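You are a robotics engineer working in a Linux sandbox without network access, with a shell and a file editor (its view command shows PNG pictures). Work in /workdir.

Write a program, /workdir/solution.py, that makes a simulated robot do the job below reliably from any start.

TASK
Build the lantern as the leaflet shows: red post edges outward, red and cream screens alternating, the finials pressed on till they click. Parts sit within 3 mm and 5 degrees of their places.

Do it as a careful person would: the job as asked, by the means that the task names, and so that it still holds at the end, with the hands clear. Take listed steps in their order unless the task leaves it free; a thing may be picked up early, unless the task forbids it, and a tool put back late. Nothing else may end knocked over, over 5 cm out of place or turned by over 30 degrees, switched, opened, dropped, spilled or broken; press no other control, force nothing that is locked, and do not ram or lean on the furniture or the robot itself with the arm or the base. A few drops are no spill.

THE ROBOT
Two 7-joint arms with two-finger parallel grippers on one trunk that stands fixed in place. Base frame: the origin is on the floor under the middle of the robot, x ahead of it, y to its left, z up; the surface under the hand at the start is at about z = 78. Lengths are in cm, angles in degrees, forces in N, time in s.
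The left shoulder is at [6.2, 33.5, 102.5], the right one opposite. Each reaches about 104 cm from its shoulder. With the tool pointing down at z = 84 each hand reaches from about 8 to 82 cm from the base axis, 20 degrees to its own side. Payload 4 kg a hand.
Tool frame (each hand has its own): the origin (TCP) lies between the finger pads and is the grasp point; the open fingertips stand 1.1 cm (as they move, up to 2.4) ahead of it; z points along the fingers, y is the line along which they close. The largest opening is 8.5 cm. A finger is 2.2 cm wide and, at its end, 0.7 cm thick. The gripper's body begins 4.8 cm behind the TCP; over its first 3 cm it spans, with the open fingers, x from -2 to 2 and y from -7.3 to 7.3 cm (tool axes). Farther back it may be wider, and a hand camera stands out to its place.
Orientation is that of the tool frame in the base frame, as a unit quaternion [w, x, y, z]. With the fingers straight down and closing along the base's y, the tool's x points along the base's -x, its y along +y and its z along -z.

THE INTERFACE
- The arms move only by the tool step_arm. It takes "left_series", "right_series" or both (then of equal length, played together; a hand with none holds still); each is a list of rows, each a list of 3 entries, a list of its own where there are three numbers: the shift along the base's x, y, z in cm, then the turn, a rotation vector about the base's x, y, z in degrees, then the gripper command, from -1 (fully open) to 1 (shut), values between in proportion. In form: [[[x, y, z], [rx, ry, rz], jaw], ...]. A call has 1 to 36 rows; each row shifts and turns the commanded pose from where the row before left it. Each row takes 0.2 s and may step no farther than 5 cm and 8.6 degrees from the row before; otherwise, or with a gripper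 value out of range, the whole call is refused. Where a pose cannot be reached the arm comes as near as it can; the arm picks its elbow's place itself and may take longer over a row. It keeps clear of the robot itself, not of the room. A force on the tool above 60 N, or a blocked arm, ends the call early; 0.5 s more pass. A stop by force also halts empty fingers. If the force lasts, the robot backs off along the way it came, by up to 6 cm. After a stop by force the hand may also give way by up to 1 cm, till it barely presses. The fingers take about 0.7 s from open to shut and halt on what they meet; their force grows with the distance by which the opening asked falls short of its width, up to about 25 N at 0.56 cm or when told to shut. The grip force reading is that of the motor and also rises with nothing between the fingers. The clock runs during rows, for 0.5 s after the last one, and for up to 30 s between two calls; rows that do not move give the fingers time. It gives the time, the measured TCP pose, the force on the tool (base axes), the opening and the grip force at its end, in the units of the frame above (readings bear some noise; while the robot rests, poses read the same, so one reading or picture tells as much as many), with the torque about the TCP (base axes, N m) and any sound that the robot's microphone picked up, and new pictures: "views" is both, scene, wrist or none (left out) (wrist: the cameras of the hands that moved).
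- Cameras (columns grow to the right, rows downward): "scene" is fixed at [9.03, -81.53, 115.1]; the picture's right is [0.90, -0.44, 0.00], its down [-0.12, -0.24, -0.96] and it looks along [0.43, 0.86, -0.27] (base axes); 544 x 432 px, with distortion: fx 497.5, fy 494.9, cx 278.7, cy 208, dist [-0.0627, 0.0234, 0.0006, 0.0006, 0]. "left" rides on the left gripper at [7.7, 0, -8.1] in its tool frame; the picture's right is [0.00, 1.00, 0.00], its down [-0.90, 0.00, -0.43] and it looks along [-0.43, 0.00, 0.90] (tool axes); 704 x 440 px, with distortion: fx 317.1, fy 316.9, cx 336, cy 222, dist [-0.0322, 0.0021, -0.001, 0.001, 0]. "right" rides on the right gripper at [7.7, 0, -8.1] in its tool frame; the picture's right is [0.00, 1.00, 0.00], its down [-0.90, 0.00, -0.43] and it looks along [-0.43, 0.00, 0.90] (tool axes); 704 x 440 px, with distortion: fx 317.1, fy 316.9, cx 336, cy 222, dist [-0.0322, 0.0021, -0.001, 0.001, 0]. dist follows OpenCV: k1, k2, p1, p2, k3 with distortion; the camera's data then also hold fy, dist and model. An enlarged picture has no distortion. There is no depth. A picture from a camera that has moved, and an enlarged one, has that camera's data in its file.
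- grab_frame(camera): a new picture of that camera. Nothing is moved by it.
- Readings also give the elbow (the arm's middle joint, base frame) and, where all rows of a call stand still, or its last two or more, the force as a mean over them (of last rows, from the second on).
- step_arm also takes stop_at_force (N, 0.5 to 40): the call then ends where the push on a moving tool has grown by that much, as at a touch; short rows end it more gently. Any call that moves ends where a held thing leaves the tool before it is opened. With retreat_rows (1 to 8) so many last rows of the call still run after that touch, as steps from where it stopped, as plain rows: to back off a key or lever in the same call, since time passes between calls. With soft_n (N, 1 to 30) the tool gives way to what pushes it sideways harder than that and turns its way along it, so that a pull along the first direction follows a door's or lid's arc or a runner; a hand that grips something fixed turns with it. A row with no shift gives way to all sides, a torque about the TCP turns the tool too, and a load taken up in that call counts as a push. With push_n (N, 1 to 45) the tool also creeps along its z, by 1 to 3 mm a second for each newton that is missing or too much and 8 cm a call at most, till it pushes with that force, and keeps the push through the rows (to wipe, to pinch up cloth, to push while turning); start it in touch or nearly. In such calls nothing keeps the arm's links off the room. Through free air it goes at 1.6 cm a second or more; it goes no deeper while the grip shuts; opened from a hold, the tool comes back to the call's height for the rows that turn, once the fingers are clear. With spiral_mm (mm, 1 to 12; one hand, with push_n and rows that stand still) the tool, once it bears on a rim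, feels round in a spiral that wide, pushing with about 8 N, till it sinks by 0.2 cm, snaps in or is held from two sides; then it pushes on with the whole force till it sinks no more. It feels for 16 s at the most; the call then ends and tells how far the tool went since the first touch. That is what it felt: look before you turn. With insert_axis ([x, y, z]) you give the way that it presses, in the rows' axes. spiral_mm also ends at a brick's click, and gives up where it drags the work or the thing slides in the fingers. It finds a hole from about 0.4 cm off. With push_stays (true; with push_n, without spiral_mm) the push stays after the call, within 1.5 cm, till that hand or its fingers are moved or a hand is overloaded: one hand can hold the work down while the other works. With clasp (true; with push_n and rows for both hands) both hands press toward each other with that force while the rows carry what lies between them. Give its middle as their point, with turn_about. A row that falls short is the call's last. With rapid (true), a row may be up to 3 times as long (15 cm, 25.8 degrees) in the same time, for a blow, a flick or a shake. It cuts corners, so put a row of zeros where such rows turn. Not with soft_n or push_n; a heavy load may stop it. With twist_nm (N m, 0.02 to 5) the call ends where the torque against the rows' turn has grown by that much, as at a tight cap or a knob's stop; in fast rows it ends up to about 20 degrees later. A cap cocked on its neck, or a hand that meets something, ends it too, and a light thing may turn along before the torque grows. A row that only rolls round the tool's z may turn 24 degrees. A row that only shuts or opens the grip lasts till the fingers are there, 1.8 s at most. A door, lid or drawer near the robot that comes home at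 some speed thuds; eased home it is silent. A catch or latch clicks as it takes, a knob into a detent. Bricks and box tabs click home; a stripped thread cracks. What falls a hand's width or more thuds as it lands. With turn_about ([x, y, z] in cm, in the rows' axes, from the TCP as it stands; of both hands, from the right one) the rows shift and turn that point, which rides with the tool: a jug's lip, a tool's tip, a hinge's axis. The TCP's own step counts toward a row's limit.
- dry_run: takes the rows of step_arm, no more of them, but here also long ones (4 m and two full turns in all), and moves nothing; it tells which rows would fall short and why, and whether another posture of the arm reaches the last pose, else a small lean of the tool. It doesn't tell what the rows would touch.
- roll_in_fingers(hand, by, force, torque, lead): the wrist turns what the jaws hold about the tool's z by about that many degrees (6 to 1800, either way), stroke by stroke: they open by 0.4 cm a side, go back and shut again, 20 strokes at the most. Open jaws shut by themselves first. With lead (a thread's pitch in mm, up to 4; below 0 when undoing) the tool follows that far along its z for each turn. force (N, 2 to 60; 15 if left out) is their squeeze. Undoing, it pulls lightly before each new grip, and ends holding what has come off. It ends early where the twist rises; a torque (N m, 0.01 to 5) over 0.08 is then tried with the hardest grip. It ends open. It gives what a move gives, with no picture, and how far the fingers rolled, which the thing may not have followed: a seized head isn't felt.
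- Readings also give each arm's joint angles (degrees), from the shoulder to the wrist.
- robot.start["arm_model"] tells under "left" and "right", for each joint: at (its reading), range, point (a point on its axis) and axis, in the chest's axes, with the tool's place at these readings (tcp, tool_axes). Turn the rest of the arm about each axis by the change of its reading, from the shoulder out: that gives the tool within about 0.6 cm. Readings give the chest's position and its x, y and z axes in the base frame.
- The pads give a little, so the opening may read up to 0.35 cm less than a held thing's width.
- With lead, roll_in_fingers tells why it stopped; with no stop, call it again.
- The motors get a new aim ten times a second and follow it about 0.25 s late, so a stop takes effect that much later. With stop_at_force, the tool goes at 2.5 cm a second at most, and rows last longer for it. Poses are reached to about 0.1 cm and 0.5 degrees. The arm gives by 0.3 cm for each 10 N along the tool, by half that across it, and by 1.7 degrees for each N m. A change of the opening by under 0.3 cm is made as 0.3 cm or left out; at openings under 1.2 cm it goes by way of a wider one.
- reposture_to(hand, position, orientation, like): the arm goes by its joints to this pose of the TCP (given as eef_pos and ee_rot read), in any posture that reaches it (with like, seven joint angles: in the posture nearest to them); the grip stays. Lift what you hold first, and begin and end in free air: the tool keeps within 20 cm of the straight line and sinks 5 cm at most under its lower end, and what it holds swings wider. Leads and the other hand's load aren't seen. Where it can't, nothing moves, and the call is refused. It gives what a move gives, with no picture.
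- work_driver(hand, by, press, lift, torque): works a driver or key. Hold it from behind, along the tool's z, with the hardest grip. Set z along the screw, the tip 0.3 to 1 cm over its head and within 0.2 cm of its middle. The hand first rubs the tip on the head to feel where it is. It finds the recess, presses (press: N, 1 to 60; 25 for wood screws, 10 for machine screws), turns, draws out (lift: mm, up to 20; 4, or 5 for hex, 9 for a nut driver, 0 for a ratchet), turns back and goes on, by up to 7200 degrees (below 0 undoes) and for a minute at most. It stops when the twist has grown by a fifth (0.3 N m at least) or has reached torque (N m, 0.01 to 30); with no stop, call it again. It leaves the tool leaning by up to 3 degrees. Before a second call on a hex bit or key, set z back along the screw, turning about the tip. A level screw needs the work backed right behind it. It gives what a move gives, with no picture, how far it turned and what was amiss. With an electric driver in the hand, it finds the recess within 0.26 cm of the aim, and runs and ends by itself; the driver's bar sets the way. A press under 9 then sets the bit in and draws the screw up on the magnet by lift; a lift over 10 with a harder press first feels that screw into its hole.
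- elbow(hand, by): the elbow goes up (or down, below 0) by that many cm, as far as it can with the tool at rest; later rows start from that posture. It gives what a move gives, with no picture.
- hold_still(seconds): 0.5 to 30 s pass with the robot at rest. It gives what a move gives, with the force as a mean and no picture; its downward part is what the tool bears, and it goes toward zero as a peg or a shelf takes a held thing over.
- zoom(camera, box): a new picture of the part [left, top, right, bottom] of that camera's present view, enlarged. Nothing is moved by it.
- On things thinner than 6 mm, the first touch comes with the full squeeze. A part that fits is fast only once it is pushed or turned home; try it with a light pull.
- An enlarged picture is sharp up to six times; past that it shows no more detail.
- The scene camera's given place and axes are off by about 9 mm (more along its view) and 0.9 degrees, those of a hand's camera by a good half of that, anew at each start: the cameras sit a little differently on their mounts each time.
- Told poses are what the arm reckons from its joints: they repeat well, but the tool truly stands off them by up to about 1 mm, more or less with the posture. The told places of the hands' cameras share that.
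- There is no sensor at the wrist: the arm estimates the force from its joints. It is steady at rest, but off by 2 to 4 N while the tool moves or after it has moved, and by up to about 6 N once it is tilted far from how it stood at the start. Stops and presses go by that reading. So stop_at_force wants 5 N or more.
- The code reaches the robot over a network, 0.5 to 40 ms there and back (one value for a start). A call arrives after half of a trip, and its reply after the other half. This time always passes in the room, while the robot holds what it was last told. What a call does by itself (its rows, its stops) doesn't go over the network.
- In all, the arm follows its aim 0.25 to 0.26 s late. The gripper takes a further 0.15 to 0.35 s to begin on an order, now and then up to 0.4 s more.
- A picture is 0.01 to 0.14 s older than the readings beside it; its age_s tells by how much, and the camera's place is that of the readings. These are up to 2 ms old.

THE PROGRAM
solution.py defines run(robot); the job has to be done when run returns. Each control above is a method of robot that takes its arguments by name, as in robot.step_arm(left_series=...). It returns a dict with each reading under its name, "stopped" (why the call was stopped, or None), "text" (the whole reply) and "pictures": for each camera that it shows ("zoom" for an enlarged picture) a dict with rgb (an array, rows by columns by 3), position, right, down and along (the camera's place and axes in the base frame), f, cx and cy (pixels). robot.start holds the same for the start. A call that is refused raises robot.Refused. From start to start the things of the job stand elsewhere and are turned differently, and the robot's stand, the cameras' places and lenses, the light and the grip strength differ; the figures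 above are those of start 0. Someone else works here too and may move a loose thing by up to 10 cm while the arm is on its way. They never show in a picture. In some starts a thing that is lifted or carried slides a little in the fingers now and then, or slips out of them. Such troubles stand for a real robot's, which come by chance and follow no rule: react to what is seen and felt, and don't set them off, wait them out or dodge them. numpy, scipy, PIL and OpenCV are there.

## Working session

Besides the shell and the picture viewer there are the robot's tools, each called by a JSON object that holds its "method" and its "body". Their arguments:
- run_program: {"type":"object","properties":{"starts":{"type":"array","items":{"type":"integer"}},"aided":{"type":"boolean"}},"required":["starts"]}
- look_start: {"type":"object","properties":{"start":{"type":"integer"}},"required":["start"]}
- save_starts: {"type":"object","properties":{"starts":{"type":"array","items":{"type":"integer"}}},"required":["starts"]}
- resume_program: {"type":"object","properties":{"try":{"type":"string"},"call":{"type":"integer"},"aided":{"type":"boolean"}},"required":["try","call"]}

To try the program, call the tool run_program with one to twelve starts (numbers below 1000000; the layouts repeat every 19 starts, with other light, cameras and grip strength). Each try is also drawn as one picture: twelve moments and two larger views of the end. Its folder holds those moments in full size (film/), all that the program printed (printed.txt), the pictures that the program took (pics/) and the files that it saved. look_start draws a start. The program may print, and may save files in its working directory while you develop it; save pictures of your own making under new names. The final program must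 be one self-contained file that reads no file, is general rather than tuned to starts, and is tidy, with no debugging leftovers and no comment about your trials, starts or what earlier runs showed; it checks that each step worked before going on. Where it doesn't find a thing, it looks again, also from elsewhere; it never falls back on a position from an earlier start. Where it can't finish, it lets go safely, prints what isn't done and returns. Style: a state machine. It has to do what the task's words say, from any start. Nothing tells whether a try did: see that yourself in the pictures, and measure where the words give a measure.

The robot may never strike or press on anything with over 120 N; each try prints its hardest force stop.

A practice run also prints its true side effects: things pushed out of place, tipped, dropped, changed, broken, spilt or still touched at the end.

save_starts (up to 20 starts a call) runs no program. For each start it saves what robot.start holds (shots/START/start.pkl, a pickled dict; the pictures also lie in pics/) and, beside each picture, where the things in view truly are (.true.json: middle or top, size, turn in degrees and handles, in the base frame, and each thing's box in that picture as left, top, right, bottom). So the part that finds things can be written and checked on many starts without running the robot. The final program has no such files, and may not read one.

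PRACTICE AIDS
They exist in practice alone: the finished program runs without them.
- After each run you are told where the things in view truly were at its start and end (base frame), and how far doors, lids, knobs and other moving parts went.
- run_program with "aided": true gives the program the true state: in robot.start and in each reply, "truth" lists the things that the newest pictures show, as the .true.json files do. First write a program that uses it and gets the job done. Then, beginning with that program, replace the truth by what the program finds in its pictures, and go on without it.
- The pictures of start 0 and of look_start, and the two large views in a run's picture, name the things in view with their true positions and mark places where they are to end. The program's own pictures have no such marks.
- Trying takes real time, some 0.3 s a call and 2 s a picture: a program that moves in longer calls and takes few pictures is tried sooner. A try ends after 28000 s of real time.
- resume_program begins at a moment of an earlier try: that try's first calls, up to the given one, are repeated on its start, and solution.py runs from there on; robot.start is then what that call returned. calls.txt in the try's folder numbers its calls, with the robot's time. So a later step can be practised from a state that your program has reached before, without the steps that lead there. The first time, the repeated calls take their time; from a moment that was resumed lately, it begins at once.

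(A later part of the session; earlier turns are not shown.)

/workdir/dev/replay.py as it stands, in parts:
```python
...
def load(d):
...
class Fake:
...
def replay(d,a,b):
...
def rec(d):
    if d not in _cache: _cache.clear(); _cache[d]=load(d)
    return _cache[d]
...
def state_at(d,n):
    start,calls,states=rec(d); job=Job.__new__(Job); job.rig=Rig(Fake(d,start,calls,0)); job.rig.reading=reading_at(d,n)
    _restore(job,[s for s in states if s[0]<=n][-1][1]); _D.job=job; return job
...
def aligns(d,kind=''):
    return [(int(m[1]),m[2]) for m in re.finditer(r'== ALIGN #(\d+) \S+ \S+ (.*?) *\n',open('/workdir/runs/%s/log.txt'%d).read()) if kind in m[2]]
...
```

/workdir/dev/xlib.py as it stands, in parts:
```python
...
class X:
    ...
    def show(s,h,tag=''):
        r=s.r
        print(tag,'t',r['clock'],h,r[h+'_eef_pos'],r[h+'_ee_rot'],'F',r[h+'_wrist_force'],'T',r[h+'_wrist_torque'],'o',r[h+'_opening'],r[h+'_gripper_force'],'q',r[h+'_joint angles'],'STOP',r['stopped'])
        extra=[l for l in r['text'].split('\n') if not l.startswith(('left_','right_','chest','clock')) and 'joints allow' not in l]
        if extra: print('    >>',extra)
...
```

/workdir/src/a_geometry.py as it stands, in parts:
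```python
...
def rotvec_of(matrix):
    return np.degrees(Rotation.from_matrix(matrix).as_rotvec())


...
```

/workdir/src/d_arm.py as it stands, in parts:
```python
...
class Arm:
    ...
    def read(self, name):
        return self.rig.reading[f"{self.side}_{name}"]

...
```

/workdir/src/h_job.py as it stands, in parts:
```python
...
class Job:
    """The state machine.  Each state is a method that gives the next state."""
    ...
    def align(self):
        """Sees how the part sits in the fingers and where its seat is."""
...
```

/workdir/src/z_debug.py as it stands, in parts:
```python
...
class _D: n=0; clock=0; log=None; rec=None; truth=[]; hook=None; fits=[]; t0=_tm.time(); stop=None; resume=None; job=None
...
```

```bash
cd /workdir && cat src/g_plan.py src/z_debug.py dev/build.py dev/replay.py dev/sm.py dev/lg.sh
```

```text
# ------------------------------------------------------------------------- choosing poses

STAND_OFF = 7.0         # how far back from a grasp the hand looks
BARRED = 100.0          # the cost of what cannot be done
LAY_PLACES = [(x, y) for x in (-18, -14.5, -11) for y in (-8.3, -5.2, 14.5)] + [(-14.5, 1), (-14.5, 6), (-6, 15)]


def effort(arm, *series):
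    """For each index, the cost of the hardest of the series' poses."""
    strain = np.max([arm.strain(poses) for poses in series], axis=0)
    return strain ** 2 + BARRED * (strain > 1)


def crowding(gaps, least, ample):
    return 2 * ramp(gaps, ample, least) + BARRED * (gaps < least)


def vantage(arm, point, distance, obstacles, tilts=(-25, -12), yaws=range(0, 360, 20)):
    """An easy pose from which the camera shows the point and what lies round it."""
    poses = [arm.within_reach(arm.facing(point, distance, yaw, tilt)) for yaw in yaws for tilt in tilts]
    costs = effort(arm, poses) + crowding(clearance(arm.balls(), poses, obstacles), 1.0, 3.0)
    around = patch(point, 6, point[2] + 2)
    costs += [arm.pose.angle_to(pose) / 150 + 2 * (1 - arm.sees(pose, around, [])) for pose in poses]
    return poses[costs.argmin()] if costs.min() < BARRED else None


def lookout(arm, place, obstacles):
    """A pose beside the lantern from which the camera sees it nearly from the side."""
    poses = [arm.facing(place + 11 * UP, distance, -yaw * arm.sign, tilt)
             for distance, yaw, tilt in itertools.product((43, 47, 39), (75, 85, 65, 95, 50), (40, 30))]
    costs = effort(arm, poses) + crowding(clearance(arm.balls(OPEN), poses, obstacles), 1.0, 3.0)
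    return poses[np.argmin(costs + np.linspace(0, 0.3, len(poses)))]


def taking_cost(arm, part, grasp, obstacles):
    kind, pick = KIND_OF[part.shape], part.pose @ grasp.tool
    way = [pick] + [arm.within_reach(pick.backed(back)) for back in (1.2, kind.gate, STAND_OFF)]
    cost = grasp.cost + effort(arm, [pick], way[-1:])[0]
    if cost >= BARRED:
        return cost
    closing = np.vstack([hand_balls(grasp.gap), hand_balls(grasp.width)])
    tight = min(clearance(closing, [pick], obstacles)[0], clearance(hand_balls(grasp.gap), way, [*obstacles, part]).min())
    roomy = clearance(hand_balls(grasp.gap), [pose.raised(0.5) for pose in way], obstacles).min()
    hidden = 1 - arm.sees(way[-1], patch(kind.focus(part)[0], 0.6, kind.focus(part)[0][2]), obstacles)
    return cost + BARRED * (tight < 0.06) + 2 * ramp(roomy, 0.6, 0) + 3 * hidden


def placings(arm, kind, goal, load, gap, obstacles):
    """The tool's poses that put a part held in that way at the goal, and their costs."""
    poses = [goal.spun(yaw) @ load.inv() for yaw in range(0, 360, kind.symmetry)]
    low = [pose.raised(max(kind.release, 0)) for pose in poses]
    gaps = np.minimum(*(clearance(hand_balls(gap), each, obstacles)
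                        for each in (low, [pose.backed(kind.gate) for pose in low])))
    return poses, effort(arm, poses, [pose.raised(kind.hover) for pose in poses]) + crowding(gaps, 0.05, 0.5)


def best_take(arm, parts, obstacles, goal=None):
    """The cost, part and grasp of the easiest take, for setting the part at the goal if one is given."""
    options = [(taking_cost(arm, part, grasp, [other for other in obstacles if other is not part]), part, grasp)
               for part in parts for grasp in KIND_OF[part.shape].grasps(part)]
    best = (BARRED, None, None)
    for cost, part, grasp in sorted(options, key=lambda option: option[0]):
        if cost >= best[0]:
            break
        if goal and grasp.direct:
            others = [other for other in obstacles if other is not part]
            cost += placings(arm, KIND_OF[part.shape], goal, grasp.tool.inv(), grasp.gap, others)[1].min()
        elif goal:
            cost += 6
        if cost < best[0]:
            best = (cost, part, grasp)
    return best


def lay_place(arm, grasp, lying, bench, obstacles, later):
    """Where to put the round part in the hand down, so that it is easy to take among the later obstacles."""
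    kind, best = KIND_OF[arm.load.shape], (BARRED, None)
    for place, direction in itertools.product(LAY_PLACES, range(0, 360, 45)):
        centre = bench.trays["left"].pose @ [*place, 0]
        centre[2] = bench.floor_at(centre) + (kind.radius if lying else kind.waist)
        part = kind.resting(centre, direction if lying else None)
        part = part if lying else part.at(part.pose.spun(direction))
        if clearance(part.balls, [Pose(0.5 * UP)], [*obstacles, *later])[0] < 0.4:
            continue
        cost = taking_cost(arm, part, grasp, obstacles)
        if cost < best[0]:
            cost += min(taking_cost(arm, part, each, later) for each in kind.grasps(part) if each.direct)
        if cost < best[0]:
            best = (cost, part)
    return best[1]


def base_place(bench, arms):
    """The nearest pose of the base in which both arms reach all of the lantern."""
    def overreach(point):
        return max(norm((point - arms[side].shoulder)[:2]) - most for side, most in (("left", 58.5), ("right", 55.0)))

    base = bench.base
    if overreach(base.pose.p) <= 0:
        return base.pose
    edge = (bench.trays["left"].pose @ [POST_BOARD[0, 0], POST_BOARD[0, 1], 0])[0]
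    poses = [base.pose.shifted(vec(x, y, 0)) for x in np.arange(0, -30, -0.5) for y in np.arange(-10, 10.1, 0.5)]
    poses = [pose for pose in poses if overreach(pose.p) < -1.2 and pose.p[0] > edge + 2]
    for pose in sorted(poses, key=lambda pose: norm(pose.p - base.pose.p)):
        rims = np.array([each @ BASE.balls[:, :3] for each in [base.pose, *leg(base.pose, pose)]])
        room = np.min([tray.distance(rims).min(1) for tray in bench.trays.values()], axis=0)
        if room.min() >= min(room[0], 1.0):
            return pose
    return base.pose




# ---- dev only ----
import pickle as _pk, time as _tm, io as _io, base64 as _b64, traceback as _tb
np.set_printoptions(precision=2, suppress=True, linewidth=200)
class _D: n=0; clock=0; log=None; rec=None; truth=[]; hook=None; fits=[]; t0=_tm.time(); stop=None; resume=None; job=None
def _log(*a):
    if _D.log is None: _D.log=open('log.txt','w')
    _D.log.write(' '.join(str(x) for x in a)+'\n'); _D.log.flush()
_SHAPES={k:v for k,v in list(globals().items()) if isinstance(v,(Shape,Kind))}
_NAME={id(v):k for k,v in _SHAPES.items()}
def _nm(t): return _NAME.get(id(t.shape),'lantern')
def _ps(p): return '%s az%.0f ln%.1f'%(p.p, azimuth(p.axis) if p.lean>45 else p.yaw, p.lean)
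class _P(_pk.Pickler):
    def persistent_id(s,o):
        if isinstance(o,(Shape,Kind)) and id(o) in _NAME: return _NAME[id(o)]
        if isinstance(o,Rig): return 'rig'
        if isinstance(o,View): return 'none'
        if isinstance(o,type) and globals().get(o.__name__) is o: return 'c:'+o.__name__
class _U(_pk.Unpickler):
    def persistent_load(s,k): return s.rig if k=='rig' else None if k=='none' else globals()[k[2:]] if k[:2]=='c:' else _SHAPES[k]
_call=Rig.call
def _rcall(self,name,**a):
    _D.n+=1
    try: r=_call(self,name,**a)
    except Setback as e:
        _log('  #%d'%_D.n,name,'REFUSED',e)
        if _D.rec: _pk.dump((name,a,str(e)),_D.rec); _D.rec.flush()
        raise
    if _D.rec:
        c=dict(r); c['pictures']={k:dict(v,rgb=cv2.imencode('.png',np.uint8(v['rgb']))[1].tobytes()) for k,v in (r.get('pictures') or {}).items()}
        _pk.dump((name,a,c),_D.rec); _D.rec.flush()
    if r.get('truth'): _D.truth=r['truth']
    if 'clock' in r:
        _D.clock=r['clock']; h=a.get('hand') or ('left' if 'left_series' in a else 'right')
        ex=[l for l in r['text'].split('\n') if l and not l.startswith(('left_','right_','chest','clock','truth')) and 'joints allow' not in l]
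        _log('  #%d t%.0f'%(_D.n,_D.clock),name[:4],h[0],len(a.get(h+'_series',[])),{k:v for k,v in a.items() if 'series' not in k and k in('stop_at_force','push_n','soft_n','spiral_mm')} or '',r[h+'_eef_pos'],'F',r[h+'_wrist_force'],'o',r[h+'_opening'],str(ex)[:260] if ex else '')
    elif name=='dry_run':
        if 'every row' not in r['text']: _log('  #%d dry'%_D.n,r['text'][:300])
    else: _log('  #%d'%_D.n,name)
    return r
Rig.call=_rcall
_best=best_fit
def best_fit(fits,keep=3):
    t,s=_best(fits,keep); _D.fits.append(round(s,2))
    if _D.hook: _D.hook(t,s,fits[0].views,fits[0].others)
    return t,s
def _err(t):
    key={'CANDLE':'candle','FINIAL':'finial','POST':'post','SCREEN':'screen','RING':'ring','BASE':'base'}.get(_nm(t))
    T=_D.truth.get('things',[]) if isinstance(_D.truth,dict) else _D.truth
    c=[a for a in T if key and key in a['name']]
    if not c: return ''
    m={'POST':t.pose@[-.13,0,6.25],'FINIAL':t.pose@[0,0,1.235]}.get(_nm(t),t.middle)
    a=min(c,key=lambda a:norm(np.array(a['centre'])-m))
    return 'ERR%s tyaw%s ttilt%s'%(m-a['centre'],a.get('yaw'),a.get('tilt'))
def _wrap(cls,name,show):
    f=getattr(cls,name)
    def g(self,*a,**k):
        _D.fits=[]; r=f(self,*a,**k); _log('     ',name,_D.fits[-8:],show(self,r,a)); return r
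    setattr(cls,name,g)
def _th(t): return 'None' if t is None else '%s %s %s'%(_nm(t),_ps(t.pose),_err(t))
_wrap(Bench,'identify',lambda s,r,a:_th(r))
_wrap(Bench,'confirm',lambda s,r,a:_th(r)+(' moved %s'%(r.pose.p-a[0].pose.p) if r else ''))
_wrap(Bench,'refit_base',lambda s,r,a:(r,_th(s.base)))
_wrap(Bench,'spot_base',lambda s,r,a:(r,s.base and _th(s.base)))
_wrap(Bench,'spot_tray',lambda s,r,a:(r,a[0] in s.trays and _th(s.trays[a[0]])))
_wrap(Bench,'spot_ring',lambda s,r,a:[_th(t) for t in s.parts(RINGS)])
_wrap(Bench,'spot_racked',lambda s,r,a:[(t.colour,round(t.pose.yaw)) for t in s.loose if t.shape is a[0].shape])
_wrap(Bench,'calibrate',lambda s,r,a:('mount',a[0].mount@a[0].lens-a[0].lens,rotvec_of(a[0].mount.R),'wood',a[0].wood))
_wrap(Bench,'pinned',lambda s,r,a:r.p-s.seated(a[0]).pose.p)
_wrap(Bench,'is_seated',lambda s,r,a:(a[0].name,r))
_wrap(Arm,'see_load',lambda s,r,a:(_th(s.held),'slid',s.load.pose@(_D.job.grasp.tool@[0,0,fingertip(s.width)-1])-[0,0,fingertip(s.width)-1],rotvec_of(s.load.pose.R@_D.job.grasp.tool.R)))
def _state(st):
    name=st.name.lower(); f=getattr(Job,name)
    def g(self):
        if _D.stop and _D.stop(self,st): _D.stop=None; _log('STOP'); return State.DONE
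        extra=''
        if st is State.TAKE: extra='%s tool %s fingers %s cost %.1f direct %s'%(_th(self.part),(self.part.pose@self.grasp.tool).p,(self.part.pose@self.grasp.tool).axis,self.grasp.cost,self.grasp.direct)
        _log('== %s #%d t%.0f real%.0f'%(st.name,_D.n,_D.clock,_tm.time()-_D.t0),self.seat and '%s@%.0f'%(self.seat.name,self.seat.pose.yaw) or '',extra)
        if _D.rec and st in (State.NEXT,State.CARRY,State.PRESS,State.RECOVER):
            b=_io.BytesIO(); _P(b).dump((st.name,self.__dict__)); _pk.dump(('state',_D.n,b.getvalue()),_D.rec)
        try: return f(self)
        except Setback as e: _log('!! SETBACK',e); raise
        except Exception: _log(_tb.format_exc()); raise
    setattr(Job,name,g)
for _s in State:
    if _s is not State.DONE: _state(_s)
def _restore(job,blob):
    u=_U(_io.BytesIO(blob)); u.rig=job.rig; name,d=u.load(); job.__dict__.update(d); return State[name]
def run(robot):
    _D.rec=open('rec.pkl','wb'); c=dict(robot.start); c['pictures']={k:{a:b for a,b in v.items() if a!='rgb'} for k,v in (c.get('pictures') or {}).items()}; _pk.dump(c,_D.rec)
    if _D.resume:
        job=Job.__new__(Job); job.rig=Rig(robot); _D.n,reading,blob=_pk.loads(_b64.b64decode(_D.resume)); _pk.dump(('resume',_D.n,(reading,blob)),_D.rec)
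        if 'left_eef_pos' not in job.rig.reading: job.rig.reading=reading
        st=_restore(job,blob); first=Job.survey
        def once(self): Job.survey=first; return st
        Job.survey=once
    else: job=Job(robot)
    _D.job=job; job.run()
"""build.py [final] | [stop=EXPR] [resume=RUN:CALL]"""
import sys,glob,pickle,base64
src=''.join(open(f).read() for f in sorted(glob.glob('/workdir/src/[a-y]_*.py')))
if 'final' not in sys.argv:
    src+=open('/workdir/src/z_debug.py').read()
    for a in sys.argv[1:]:
        if a.startswith('stop='): src+='_D.stop=lambda j,st: %s\n'%a[5:]
        if a.startswith('resume='):
            d,n=a[7:].split(':'); f=open('/workdir/runs/%s/rec.pkl'%d,'rb'); reading=pickle.load(f); best=None
            while True:
                try: r=pickle.load(f)
                except EOFError: break
                if r[0]=='state':
                    if r[1]<=int(n) and (best is None or r[1]>best[0]): best=(r[1],reading,r[2])
                elif isinstance(r[2],dict) and 'clock' in r[2]: reading=r[2]
            print('resume at call',best[0]); src+='_D.resume=%r\n'%base64.b64encode(pickle.dumps(best))
compile(src,'solution.py','exec'); open('/workdir/solution.py','w').write(src); print(src.count('\n'),'lines')
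"""replay.py RUN FROM TO [k] : replays a recorded run offline from the last saved state before call FROM; draws all fits made between calls FROM..TO"""
import sys,glob,pickle,os,numpy as np
from PIL import Image
exec(open('/workdir/dev/vl.py').read())
exec(compile(open('/workdir/src/z_debug.py').read(),'z_debug','exec'))
def load(d):
    f=open('/workdir/runs/%s/rec.pkl'%d,'rb'); start=pickle.load(f); calls={}; states=[]; n=0
    while True:
        try: r=pickle.load(f)
        except Exception: break
        if r[0]=='state': states.append(r[1:])
        elif r[0]=='resume': n=r[1]; calls[n]=('x',{},r[2][0]); states.append((n,r[2][1]))
        else: n+=1; calls[n]=r
    return start,calls,states
class End(BaseException): pass
class Fake:
    class Refused(Exception): pass
    def __init__(s,d,start,calls,last): s.d,s.start,s.calls,s.last=d,start,calls,last
    def __getattr__(s,name):
        def f(**a):
            n=_D.n
            if n>s.last or n not in s.calls: raise End
            nm,_,r=s.calls[n]
            if nm!=name: print('DIVERGED at',n,name,'vs',nm); raise End
            if isinstance(r,str): raise s.Refused(r)
            r=dict(r); r['pictures']={k:dict(v,rgb=cv2.imdecode(np.frombuffer(v['rgb'],'uint8'),1)) for k,v in r['pictures'].items()}
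            return r
        return f
def job_at(d,n,last=1e9):
    start,calls,states=load(d); robot=Fake(d,start,calls,last); ok=[s for s in states if s[0]<=n]
    if not ok: _D.n=0; job=Job(robot); st=State.SURVEY
    else:
        _D.n,blob=ok[-1]; job=Job.__new__(Job); job.rig=Rig(robot)
        job.rig.reading=[calls[k][2] for k in sorted(calls) if k<=_D.n and isinstance(calls[k][2],dict) and 'clock' in calls[k][2]][-1]; st=_restore(job,blob)
    _D.job=job; return job,st
def replay(d,a,b):
    job,st=job_at(d,a,b); out=[]
    _D.hook=lambda t,s,views,others: out.append((_D.n,t,s,views,others)) if _D.n>=a else None
    first=Job.survey
    if st is not State.SURVEY:
        def once(self): Job.survey=first; return st
        Job.survey=once
    try: job.run()
    except End: pass
    return job,out
_D.log=open('/tmp/replay.txt','w')
if __name__=='__main__' and len(sys.argv)>3 and sys.argv[0].endswith('replay.py'):
    job,out=replay(sys.argv[1],int(sys.argv[2]),int(sys.argv[3])); ims=[];labels=[]
    pick=eval(sys.argv[4]) if len(sys.argv)>4 else None
    for i,(n,t,s,views,others) in enumerate(out):
        print(i,n,_nm(t),round(s,2),_ps(t.pose))
        if pick is None or i in pick:
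            for v in views[-2:]: ims.append(draw(v,[t],others)); labels.append('%d #%d %s %.2f'%(i,n,_nm(t),s))
    sheet(ims[:8],2,labels=labels)
_cache={}
def rec(d):
    if d not in _cache: _cache.clear(); _cache[d]=load(d)
    return _cache[d]
def reading_at(d,n):
    start,calls,_=rec(d); return ([start]+[calls[k][2] for k in sorted(calls) if k<=n and isinstance(calls[k][2],dict) and 'clock' in calls[k][2]])[-1]
def state_at(d,n):
    start,calls,states=rec(d); job=Job.__new__(Job); job.rig=Rig(Fake(d,start,calls,0)); job.rig.reading=reading_at(d,n)
    _restore(job,[s for s in states if s[0]<=n][-1][1]); _D.job=job; return job
def view_at(job,d,n):
    name,a,r=rec(d)[1][n]; keep=job.rig.reading; job.rig.reading=reading_at(d,n); p=list(r['pictures'].values())[0]
    v=job.arms[a['camera']].view_of(dict(p,rgb=cv2.imdecode(np.frombuffer(p['rgb'],'uint8'),1))); job.rig.reading=keep; v.side=a['camera']; v.n=n; v.truth=r.get('truth'); return v
def pics_after(job,d,n):
    """the pictures taken after call n up to the next move"""
    calls=rec(d)[1]; out=[]; n+=1
    while n in calls and calls[n][0] in ('grab_frame','zoom'): out.append(view_at(job,d,n)); n+=1
    return out
def aligns(d,kind=''):
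    return [(int(m[1]),m[2]) for m in re.finditer(r'== ALIGN #(\d+) \S+ \S+ (.*?) *\n',open('/workdir/runs/%s/log.txt'%d).read()) if kind in m[2]]
def true_of(thing,views):
    key={'CANDLE':'candle','FINIAL':'finial','POST':'post','SCREEN':'screen','RING':'ring','BASE':'base'}[_nm(thing)]
    m={'POST':thing.pose@[-.13,0,6.25],'FINIAL':thing.pose@[0,0,1.235]}.get(_nm(thing),thing.middle)
    c=[a for v in views for a in (v.truth or []) if key in a['name']]
    if not c: return None,None
    a=min(c,key=lambda a:norm(np.array(a['centre'])-m)); d=np.array(a['centre'])-m
    return (d,a) if norm(d)<3 else (None,None)
"""sm.py RUNPREFIX : summary of the logs"""
import sys,glob,re
for d in sorted(glob.glob('/workdir/runs/%s*'%sys.argv[1]),key=lambda d:int(d.split('start')[1])):
    L=open(d+'/log.txt').read().split('\n'); out=[]; st=''; n=0
    for l in L:
        m=re.search(r'#(\d+)',l)
        if m: n=m[1]
        if l.startswith('== '): st=l
        if 'SETBACK' in l: out.append('#%s %s %s: %s'%(n,st.split()[1],' '.join(st.split()[5:7])[:18],l[11:]))
        if 'spiral_mm' in l: out.append('#%s spiral %s %s'%(n,' '.join(st.split()[5:7]),re.search(r'touch: (\[.*?\])',l)[1] if 'touch:' in l else l[-80:]))
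        if 'Traceback' in l: out.append('CRASH')
        if 'heard' in l and 'snap' not in l: out.append('#%s %s'%(n,re.search(r"heard[^']*",l)[0]))
        if 'stopped' in l and 'changed by as much' not in l and 'spiral' not in l and 'snap' not in l: out.append('#%s %s'%(n,l[l.index('stopped'):][:110]))
    print(d.split('/')[-1],st); print('\n'.join('    '+o for o in out[:int(sys.argv[2]) if len(sys.argv)>2 else 12]))
#!/bin/bash
# lg.sh RUN FROM TO : log lines between calls
awk -v a=$2 -v b=$3 '{ if (match($0,/#[0-9]+/)) n=substr($0,RSTART+1,RLENGTH-1)+0; if (n>=a && n<=b) print }' /workdir/runs/$1/log.txt | grep -v "grab_frame\|zoom$" | sed -e "s/\[\"stopped in row \([0-9]*\).*the force on the tool changed.*/STOP\1/" -e "s/{'stop_at_force': \([0-9.]*\)}/f\1/" -e 's/array//g' -e 's/np\.//g' | cut -c1-${4:-200}
```

```bash
cd /workdir && cat src/h_job.py
```

```text
# ------------------------------------------------------------------------------- the job

class State(enum.Enum):
    SURVEY = enum.auto()        # find the trays and the base
    CALIBRATE = enum.auto()     # measure the cameras' mounts
    NEXT = enum.auto()          # what the leaflet asks for next
    CHOOSE = enum.auto()        # which part, and how to take it
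    TAKE = enum.auto()
    RELAY = enum.auto()         # lay it down where it can be taken better
    SHIFT = enum.auto()         # draw the base within reach of both arms
    CARRY = enum.auto()
    ALIGN = enum.auto()
    INSERT = enum.auto()
    CHECK = enum.auto()
    PRESS = enum.auto()
    INSPECT = enum.auto()
    RECOVER = enum.auto()
    FINISH = enum.auto()
    DONE = enum.auto()


TOUCH = 8.0             # the force that counts as a touch
MOST_FAILURES = 6       # at one seat
MOST_SETBACKS = 30
MOST_STATES = 400


class Job:
    """The state machine.  Each state is a method that gives the next state."""

    def __init__(self, robot):
        self.rig = Rig(robot)
        self.arms = {side: Arm(self.rig, side) for side in ("left", "right")}
        self.arm = self.arms["right"]
        self.bench = Bench()
        self.seat = self.part = self.grasp = None
        self.goal = None        # the tool's pose with the held part in its seat
        self.lost_at = None     # where a part was before it went missing
        self.calibrated = False
        self.setbacks = self.relays = self.shifts = self.inspections = 0

    def run(self):
        state = State.SURVEY
        for count in itertools.count():
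            if state is State.DONE:
                break
            if count > MOST_STATES:
                state = State.FINISH
            try:
                state = getattr(self, state.name.lower())()
            except Setback as setback:
                print(f"{state.name.lower()}: {setback}")
                state = State.DONE if state is State.FINISH else State.RECOVER
        self.report()

    def report(self):
        undone = [f"{seat.name} not in place" for seat in self.bench.seats if not seat.filled]
        undone += ["finial not pressed home" for seat in self.bench.steps[-1] if seat.filled and not seat.pressed]
        print("not done: " + ", ".join(undone) if undone else "the lantern is built")

    # moving about

    def obstacles(self, arm=None):
        hands = [Thing(HAND, other.pose) for other in self.arms.values() if other is not (arm or self.arm)]
        unknown = [] if self.bench.fences else [Thing(UNKNOWN, Pose(TABLE_Z * UP))]
        return self.bench.things() + self.bench.fences + hands + unknown

    def park(self, arm):
        if norm(arm.pose.p - arm.rest.p) > 2:
            poses = [arm.rest.spun(yaw) for yaw in range(0, 360, 30)]
            costs = effort(arm, poses) + [arm.pose.angle_to(pose) / 300 for pose in poses]
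            arm.travel(poses[costs.argmin()], self.obstacles(arm))

    def use(self, side):
        """Gives that arm the room; the other one keeps its camera on the lantern."""
        self.arm, other = self.arms[side], self.arms["left" if side == "right" else "right"]
        if self.calibrated:
            bench = self.bench
            pose = lookout(other, base_place(bench, self.arms).p, bench.things() + bench.fences)
            if norm(other.pose.p - pose.p) > 3 or other.pose.angle_to(pose) > 8:
                if Thing(HAND, pose).distance(self.arm.pose @ self.arm.balls()[:, :3]).min() < 7:
                    self.park(self.arm)
                other.travel(pose, self.obstacles(other), None if other.load else OPEN)
        else:
            self.park(other)
        return self.arm

    def aside(self, point, size):
        """An enlarged picture from the hand that is not at work."""
        return [arm.zoom(point, size) for arm in self.arms.values() if arm is not self.arm]

    def look_at(self, point, distance=36.0, **choices):
        """A picture of the point from above, or None where the arm can't get there."""
        pose = vantage(self.arm, point, distance, self.obstacles(), **choices)
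        if pose is None:
            return None
        self.arm.travel(pose, self.obstacles())
        return self.arm.look()

    def carrier(self):
        return next((arm for arm in self.arms.values() if arm.load), None)

    def in_hand(self):
        arm = self.arm
        return [arm.held, Thing(fingers_shape(arm.width), arm.pose)] if arm.load else []

    def search(self, kind):
        """Looks from place to place till all the parts of that kind are known."""
        bench = self.bench
        left, right, base = bench.trays["left"].pose, bench.trays["right"].pose, bench.base.pose
        places = {"left": [left @ [x, y, 1] for x, y in ((-13, -5), (0, -3), (-13, -22), (-12, 12), (4, -20), (3, 13))],
                  "right": [right @ [x, y, 1] for x, y in ((2, 0), (15, 3), (-3, 18), (14, 20))]}
        tour = [(kind.hand, place) for place in places.pop(kind.hand)] + [(kind.hand, base.p)]
        tour += [(side, place) for side in places for place in places[side]]
        if self.lost_at is not None:
            tour.insert(0, (self.arm.side, np.r_[self.lost_at[:2], TABLE_Z + 1]))
        self.lost_at = None
        for side, place in tour:
            if bench.lacks(kind) > 0 and self.use(side) and self.look_at(place):
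                bench.spot(kind, self.arm)

    def locate_base(self, views):
        """Brings the base's pose up to date; if it isn't there, finds it afresh and breaks off."""
        bench = self.bench
        middle = bench.base.pose.p + bench.top() * UP
        if bench.refit_base(views, self.in_hand()) or bench.refit_base(self.aside(middle, 40), self.in_hand()):
            return
        for shift in (vec(0, 0, 0), vec(-6, 6, 0), vec(-6, -6, 0)):
            view = self.look_at(middle + shift, 32)
            if view and bench.spot_base(view, self.in_hand()):
                bench.refit_base([view], self.in_hand())
                raise Setback("the base had to be found again")
        raise Setback("the base is not to be seen")

    def verify(self, seat, view):
        """Makes sure that the part is in its seat, from other sides if the view leaves a doubt."""
        point = self.bench.seated(seat).pose @ [0, 0, seat.kind.height]
        for yaws in (None, range(0, 180, 20), range(180, 360, 20)):
            view = self.look_at(point, 24, yaws=yaws, tilts=(0, -10)) if yaws else view
            if view and self.bench.is_seated(seat, [view]):
                return
        seat.filled, self.lost_at = False, point
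        raise Setback(f"the {seat.name} is not in its place")

    # getting to know the bench

    def survey(self):
        bench = self.bench
        for side in ("right", "left"):
            self.arm = arm = self.arms[side]
            if arm.is_wound():
                arm.unwind(self.obstacles())
            for x, y in ((47, 22), (60, 20), (38, 18), (50, 32)):
                view = self.look_at(vec(x, y * arm.sign, TABLE_Z), 44, tilts=(-12, -20))
                if view and (side in bench.trays or bench.spot_tray(side, [view])):
                    if (bench.base or bench.spot_base(view)) or side == "right":
                        break
        if len(bench.trays) < 2 or not bench.base:
            raise Setback("the trays and the base are not all to be seen")
        bench.fence_in()
        return State.CALIBRATE

    def calibrate(self):
        bench = self.bench
        bench.loose = []
        for side, kind in (("right", SCREENS), ("left", POSTS)):
            arm, tray = self.use(side), bench.trays[side]
            bench.loose += bench.rack(kind)
            point = tray.pose @ [-6 if side == "left" else 3, 0, 2]
            outward = azimuth(point - arm.shoulder) + 180
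            yaws = [outward + offset for offset in (-135, -45, 45, 135)]
            if wrap(azimuth(-arm.pose.R[:, 0]) - outward) > 0:
                yaws.reverse()
            views = [self.look_at(point, 35, tilts=(0, -10, -20), yaws=[yaw]) for yaw in yaws]
            bench.calibrate(arm, kind, [view for view in views if view])
            bench.refit_base([view for view in views if view], scale=3)
        self.calibrated = True
        for kind in (CANDLES, FINIALS):
            if kind is FINIALS:
                bench.spot(kind, self.arm)
            self.search(kind)
        return State.NEXT

    # one part after another

    def next(self):
        bench = self.bench
        self.seat = None
        if not any(seat.filled for seat in bench.seats) and self.relays < 6 and self.choose_misplaced():
            return State.TAKE
        for step in bench.steps:
            empty = [seat for seat in step if not seat.filled]
            if empty:
                shoulder = self.arms[empty[0].kind.hand].shoulder
                self.seat = max(empty, key=lambda seat: norm(bench.seated(seat).pose.p - shoulder))
                return State.CHOOSE
        self.seat = next((seat for seat in bench.steps[-1] if not seat.pressed), None)
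        return State.PRESS if self.seat else State.INSPECT

    def choose_misplaced(self):
        """Picks a finial that lies in the base's way or that the lantern would shut in."""
        bench, arm = self.bench, self.arms["left"]
        place = base_place(bench, self.arms)
        way = np.array([pose.p for pose in leg(bench.base.pose, place)])
        for part in bench.parts(FINIALS):
            nearest = norm((way - part.middle)[:, :2]).min()
            blocks = len(way) > 1 and nearest < 12.5
            if blocks or nearest < 18 and not best_take(arm, [part], bench.finished(place))[1]:
                _, self.part, self.grasp = best_take(arm, [part], self.obstacles(arm))
                if self.part:
                    self.use("left")
                    return True
        return False

    def choose(self):
        bench, seat = self.bench, self.seat
        parts = bench.parts(seat.kind, seat.colour)
        if not parts or self.lost_at is not None:
            self.search(seat.kind)
            parts = bench.parts(seat.kind, seat.colour)
        goal = base_place(bench, self.arms) @ seat.pose if seat.kind is CANDLES else bench.seated(seat).pose
        for side in sorted(self.arms, key=lambda side: side != seat.kind.hand):
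            arm = self.arms[side]
            obstacles = [thing for thing in self.obstacles(arm) if thing.shape is not HAND]
            _, self.part, self.grasp = best_take(arm, parts, obstacles, goal)
            if self.part:
                self.use(side)
                return State.TAKE
        bench.loose = [part for part in bench.loose if part not in parts]
        raise Setback(f"no {seat.name} can be taken" if parts else f"no {seat.name} is to be seen")

    def take(self):
        arm, bench, grasp, kind = self.arm, self.bench, self.grasp, KIND_OF[self.part.shape]
        planned = self.part.pose @ grasp.tool
        arm.travel(arm.within_reach(planned.backed(STAND_OFF)), self.obstacles(), grasp.gap)
        point, size = kind.focus(self.part)
        views = [arm.look()] + ([arm.zoom(point, size)] if size else [])
        part = bench.confirm(self.part, views, arm.wood)
        if part is None:
            self.lost_at = point
            raise Setback(f"the {kind.name} is not where it was")
        others = [thing for thing in self.obstacles() if thing is not part]
        if taking_cost(arm, part, grasp, others) >= BARRED:
            raise Setback(f"the {kind.name} lies otherwise than it seemed")
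        pick = part.pose @ grasp.tool
        gate = arm.within_reach(pick.backed(kind.gate))
        arm.move(arm.within_reach(pick.backed(STAND_OFF)), gate)
        short = arm.feel(pick, TOUCH)
        width = arm.set_gap(0) if short < 0.5 else 0
        if abs(width - grasp.width) > 0.3 + 0.03 * grasp.width:
            arm.set_gap(grasp.gap)
            arm.move(gate)
            raise Setback(f"the fingers did not get the {kind.name}")
        bench.loose.remove(part)
        self.part, nominal, lies = part, grasp.tool.inv(), arm.pose.inv() @ part.pose
        arm.width, arm.load = width, part.at(Pose([lies.p[0], nominal.p[1], lies.p[2]], nominal.R))
        if arm.feel(arm.within_reach(arm.pose.raised(kind.lift)), 25, careful=(0.6, 0)) > 0.5:
            arm.let_go(grasp.gap)
            raise Setback(f"the {kind.name} does not come away")
        return self.onward()

    def onward(self):
        """Where the part in the hand goes."""
        if self.seat is None or not self.grasp.direct:
            return State.RELAY
        far = norm(base_place(self.bench, self.arms).p - self.bench.base.pose.p) > 0.1
        return State.SHIFT if self.seat.kind is CANDLES and far and self.shifts < 4 else State.CARRY

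    def relay(self):
        self.relays += 1
        self.lay_down()
        return State.NEXT

    def lay_down(self):
        """Lays a round part on a free place, or any other where it was taken."""
        arm, bench, part = self.use(self.carrier().side), self.bench, self.part
        kind = KIND_OF[part.shape]
        if isinstance(kind, RoundKind):
            later = [thing for thing in bench.things() if thing.shape is not BASE]
            later += bench.finished(base_place(bench, self.arms))
            part = lay_place(arm, self.grasp, part.lying, bench, self.obstacles(), later) or part
        goal = part.pose @ arm.load.pose.inv()
        arm.travel(arm.within_reach(goal.raised(kind.lift)), self.obstacles())
        arm.feel(goal.raised(-0.1), TOUCH)
        bench.loose.append(part)
        arm.let_go(self.grasp.gap)
        arm.move(arm.within_reach(arm.pose.backed(STAND_OFF)))

    def shift(self):
        """Draws the base along by the shut fingers in its well."""
        self.shifts += 1
        bench = self.bench
        arm = self.use("left" if self.arms["right"].load else "right")
        arm.travel(self.fingers_on(bench.base.pose.p + STAND_OFF * UP), self.obstacles(), 0)
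        self.locate_base([arm.look()])
        well, place = bench.base.pose.p, base_place(bench, self.arms).p
        inside, way = Pose(well + (fingertip(0) - 1.1) * UP, arm.pose.R), unit(place - well)
        arm.move(inside.raised(2.2))
        if arm.feel(inside, TOUCH) < 0.3:
            arm.feel(inside.shifted(place - well + 0.8 * way), 30, careful=(1.2, 1.0))
            arm.move(arm.pose.shifted(-0.8 * way))
            bench.base = bench.base.at(bench.base.pose.shifted((arm.pose.p - well) * [1, 1, 0]))
        arm.move(arm.pose.raised(STAND_OFF + 3))
        bench.spot_base(arm.look())
        self.locate_base([arm.latest])
        return self.onward()

    def fingers_on(self, point):
        """An easy pose with the shut fingers straight down and their tips at the point."""
        arm = self.arm
        poses = [arm.within_reach(Pose(point + fingertip(0) * UP, tool_axes(yaw))) for yaw in range(0, 360, 15)]
        costs = effort(arm, poses) + crowding(clearance(hand_balls(0), poses, self.obstacles()), 0.3, 1.0)
        return poses[np.argmin(costs + [arm.pose.angle_to(pose) / 150 for pose in poses])]

    def carry(self):
        arm = self.use(self.carrier().side)
        seat, obstacles = self.seat, self.obstacles()
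        seated = self.bench.seated(seat).pose
        poses, costs = placings(arm, seat.kind, seated, arm.load.pose, self.grasp.gap, obstacles)
        costs += [arm.pose.angle_to(pose) / 400 for pose in poses]
        self.goal = poses[costs.argmin()]
        hover = self.goal.raised(seat.kind.hover)
        if seat.kind is FINIALS:
            pin = seated @ patch([0, 0], 0.35, seat.kind.entry)
            beside = [hover.shifted(distance * heading(yaw)) for distance in (0, 1, 2.5, 4) for yaw in range(0, 360, 45)]
            hover = max(beside, key=lambda pose: arm.sees(pose, pin, []))
        arm.travel(arm.within_reach(hover), obstacles)
        return State.ALIGN

    def align(self):
        """Sees how the part sits in the fingers and where its seat is."""
        arm, bench, seat, kind = self.arm, self.bench, self.seat, self.seat.kind
        views = [arm.look()]
        if kind.close_up:
            views.append(arm.zoom((arm.held.pose.p + bench.seated(seat).pose @ [0, 0, kind.entry]) / 2, kind.close_up))
        before = arm.load.pose
        arm.see_load(views, self.aside(arm.held.middle, np.ptp(arm.held.corners[:, 2]) + 4 + 8 * (kind is RINGS)), bench.things())
        self.locate_base(views)
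        if before.angle_to(arm.load.pose) > 8 or norm(before.p - arm.load.pose.p) > 1.2:
            raise Setback(f"the {seat.name} has slid in the fingers")
        seated = bench.pinned(seat, views, self.in_hand()) if kind is FINIALS else bench.seated(seat).pose
        self.goal = kind.nearest_turn(seated, arm.held.pose) @ arm.load.pose.inv()
        return State.INSERT

    def insert(self):
        arm, seat, kind, goal = self.arm, self.seat, self.seat.kind, self.goal
        clicks = self.rig.clicks

        def height():
            return arm.pose.p[2] - goal.p[2]

        def lower(force):
            end = Pose([*arm.pose.p[:2], goal.p[2] + kind.release], goal.R)
            arm.feel(end, force, careful=(1.6, 1.0))
            return height() < max(kind.release + 0.15, 0.5)

        arm.move(arm.within_reach(goal.raised(kind.hover)), goal.raised(kind.entry + 0.6))
        home = lower(TOUCH)
        if not home and height() > kind.entry - 0.6:
            arm.spiral()
        if not (home or lower(2 * TOUCH)):
            arm.feel(Pose([*arm.pose.p[:2], goal.p[2] + kind.entry + 0.8], arm.pose.R), 30)
            raise Setback(f"the {seat.name} does not go in")
        self.locate_base([arm.look()])
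        seat.filled, seat.pressed = True, self.rig.clicks > clicks
        arm.let_go(self.grasp.gap)
        arm.move(arm.within_reach(arm.pose.backed(STAND_OFF)))
        return State.CHECK

    def check(self):
        self.aside(self.bench.seated(self.seat).middle, self.seat.kind.height + 5)
        self.verify(self.seat, self.arm.look())
        return State.NEXT

    def press(self):
        """Presses a finial down with the shut fingers till it clicks."""
        bench, seat = self.bench, self.seat

        def top():
            return bench.seated(seat).pose @ [0, 0, FINIAL_HEIGHT]

        arm = self.use("left" if norm((top() - self.arms["left"].shoulder)[:2]) < 65 else "right")
        above = self.fingers_on(top() + 5 * UP)
        arm.travel(above, self.obstacles(), 0)
        self.locate_base([arm.look()])
        self.verify(seat, arm.latest)
        arm.travel(above, self.obstacles())
        home = arm.within_reach(Pose(top() + fingertip(0) * UP, swing(arm.pose.axis, -UP) @ arm.pose.R))
        arm.move(home.raised(1.0))
        clicks = self.rig.clicks
        for force in (22, 36):
            if self.rig.clicks == clicks:
                arm.feel(home.raised(-1.5), force, careful=(0, 3))
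        seat.pressed = self.rig.clicks > clicks
        arm.move(arm.within_reach(home.raised(2.5)))
        if not seat.pressed:
            raise Setback("the finial did not click")
        return State.NEXT

    def inspect(self):
        """Looks the lantern over from three sides."""
        bench, arm = self.bench, self.use("left")
        point = bench.base.pose.p + 9 * UP
        outward = azimuth(point - arm.shoulder) + 180
        views = [self.look_at(point, 34, tilts=(10, 0, -10), yaws=[outward + offset]) for offset in (-120, 0, 120)]
        views = [view for view in views if view]
        self.locate_base(views)
        for seat in bench.seats:
            seat.filled = bench.is_seated(seat, views)
        self.inspections += 1
        missing = [seat for seat in bench.seats if not seat.filled]
        return State.NEXT if missing and self.inspections < 3 and missing[0].kind is FINIALS else State.FINISH

    # trouble

    def recover(self):
        self.setbacks += 1
        if self.seat:
            self.seat.failures += 1
        if self.setbacks > MOST_SETBACKS or (self.seat.failures if self.seat else 0) > MOST_FAILURES:
            return State.FINISH
        if not self.calibrated:
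            return State.SURVEY if self.setbacks < 4 else State.FINISH
        for arm in self.arms.values():
            if arm.dropped_at is not None:
                self.lost_at, arm.dropped_at = arm.dropped_at, None
        return self.onward() if self.carrier() else State.NEXT

    def finish(self):
        """Lets go safely and takes the hands away."""
        if self.carrier():
            self.lay_down()
        for arm in (self.arm, *self.arms.values()):
            self.park(arm)
        return State.DONE


def run(robot):
    Job(robot).run()
```

```bash
cd /workdir && python3 dev/sm.py 012 9 | cut -c1-170
```

```text
012_start3 == FINISH #358 t465 real723 red screen@30 
    #302 spiral red screen@30 [-0.22, 0.13, -0.06]
    #304 INSERT red screen@30: the red screen does not go in
    #313 ALIGN red screen@30: the base had to be found again
    #322 INSERT red screen@30: the red screen does not go in
    #331 INSERT red screen@30: the red screen does not go in
    #340 INSERT red screen@30: the red screen does not go in
    #349 INSERT red screen@30: the red screen does not go in
    #358 INSERT red screen@30: the red screen does not go in
012_start4 == FINISH #275 t382 real578 post@120 
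    #166 spiral post@180 [-0.07, 0.21, -0.16]
    #179 CHECK post@180: the post is not in its place
    #227 TAKE post@120 POST: the post is not where it was
    #251 TAKE post@120 POST: the post is not where it was
    #255 TAKE post@120 POST: the post is not where it was
    #255 CHOOSE post@120: no post can be taken
    #263 CHOOSE post@120: no post can be taken
    #269 CHOOSE post@120: no post can be taken
    #275 CHOOSE post@120: no post can be taken
012_start6 == FINISH #330 t507 real829 cream screen@-30 
    #142 spiral post@60 [-0.48, -0.15, -1.4]
    #186 spiral post@120 [-0.19, -0.11, -0.07]
    #208 spiral post@180 [-0.14, -0.17, -1.41]
    #317 spiral cream screen@-30 [-0.2, 0.25, -8.02]
    #318 INSERT cream screen@-30: step_arm was refused: row 1 steps farther than a row can; nothing moved
    #320 CARRY cream screen@-30: the right hand fell short
    #322 CARRY cream screen@-30: the right hand fell short
    #324 CARRY cream screen@-30: the right hand fell short
    #326 CARRY cream screen@-30: the right hand fell short
012_start7 == FINISH #564 t791 real1204  
    #400 TAKE finial@-120 FINIAL: the finial lies otherwise than it seemed
012_start8 == FINISH #327 t404 real657 red screen@-90 
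    #256 spiral red screen@-90 [-0.14, -0.17, -0.03]
    #268 INSERT red screen@-90: the base had to be found again
    #282 ALIGN red screen@-90: the base had to be found again
    #291 ALIGN red screen@-90: the base had to be found again
    #300 ALIGN red screen@-90: the base had to be found again
    #309 ALIGN red screen@-90: the base had to be found again
    #318 ALIGN red screen@-90: the base had to be found again
    #327 ALIGN red screen@-90: the base had to be found again
012_start9 == FINISH #264 t379 real637 red screen@30 
    #208 spiral red screen@30 [-0.15, -0.18, 0.0]
    #214 INSERT red screen@30: the base had to be found again
    #223 INSERT red screen@30: the red screen does not go in
    #232 INSERT red screen@30: the red screen does not go in
    #241 INSERT red screen@30: the red screen does not go in
    #246 ALIGN red screen@30: the red screen has slid in the fingers
    #255 INSERT red screen@30: the red screen does not go in
    #264 INSERT red screen@30: the red screen does not go in
012_start10 == FINISH #581 t842 real1253  
    #458 TAKE finial@120 FINIAL: the finial is not where it was
012_start13 == TAKE #2
    #424 TAKE finial@60 FINIAL: the finial lies otherwise than it seemed
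    #428 TAKE finial@60 FINIAL: the finial lies otherwise than it seemed
```

```bash
cd /workdir && cat > /tmp/t13.py <<'EOF'
import sys; d=sys.argv[1]; sys.argv=['x']
exec(open('dev/replay.py').read())
import re
txt=open('/workdir/runs/%s/log.txt'%d).read()
start,calls,states=rec(d)
for n,name in aligns(d):
    if 'finial' in name or n>600: continue
    job=state_at(d,n); side=job.arm.side; arm=job.arm
    seen={}
    def ins(self): seen['goal']=self.goal; seen['n']=_D.n; raise End
    job.rig.robot=Fake(d,start,calls,1e9); _D.n=n
    keep=Job.insert
    try:
        for a in job.arms.values(): a.latest=None
        job.align()
    except BaseException as e: continue
    g=job.goal; k=_D.n+1; out=[]
    for j in (k,k+1):
        if j not in calls or calls[j][0]!='step_arm' or isinstance(calls[j][2],str): break
        job.rig.reading=calls[j][2]; p=arm.pose
        foot=(p@arm.load.pose).p-(g@arm.load.pose).p
        out.append('tcp%s rot%s foot%s F%s T%s'%((p.p-g.p)[:2],rotvec_of(p.R@g.R.T),foot,np.array(arm.read('wrist_force')).round(0),np.array(arm.read('wrist_torque'))))
    print(n,name[:6],'\n      '.join(out).replace('  ',' '))
EOF
for r in 012_start6; do python3 /tmp/t13.py $r; done 2>&1 | cut -c1-170
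```

```text
DIVERGED at 98 grab_frame vs zoom
DIVERGED at 119 grab_frame vs zoom
DIVERGED at 139 grab_frame vs zoom
DIVERGED at 162 grab_frame vs zoom
DIVERGED at 183 grab_frame vs zoom
DIVERGED at 205 grab_frame vs zoom
227 red sc tcp[-0.03 -0.02] rot[-0.07 -0.2 -0.19] foot[ 0.01 -0.03 12.56] F[-1. 0. -0.] T[-0.06 -0.13 -0.09]
   tcp[-0.03 0.05] rot[-0.07 0.28 -0.19] foot[-0.09 0.04 0.02] F[-1. -2. 6.] T[-0.05 -0.05 0.04]
DIVERGED at 252 grab_frame vs zoom
DIVERGED at 273 grab_frame vs zoom
DIVERGED at 293 grab_frame vs zoom
DIVERGED at 314 grab_frame vs zoom
```

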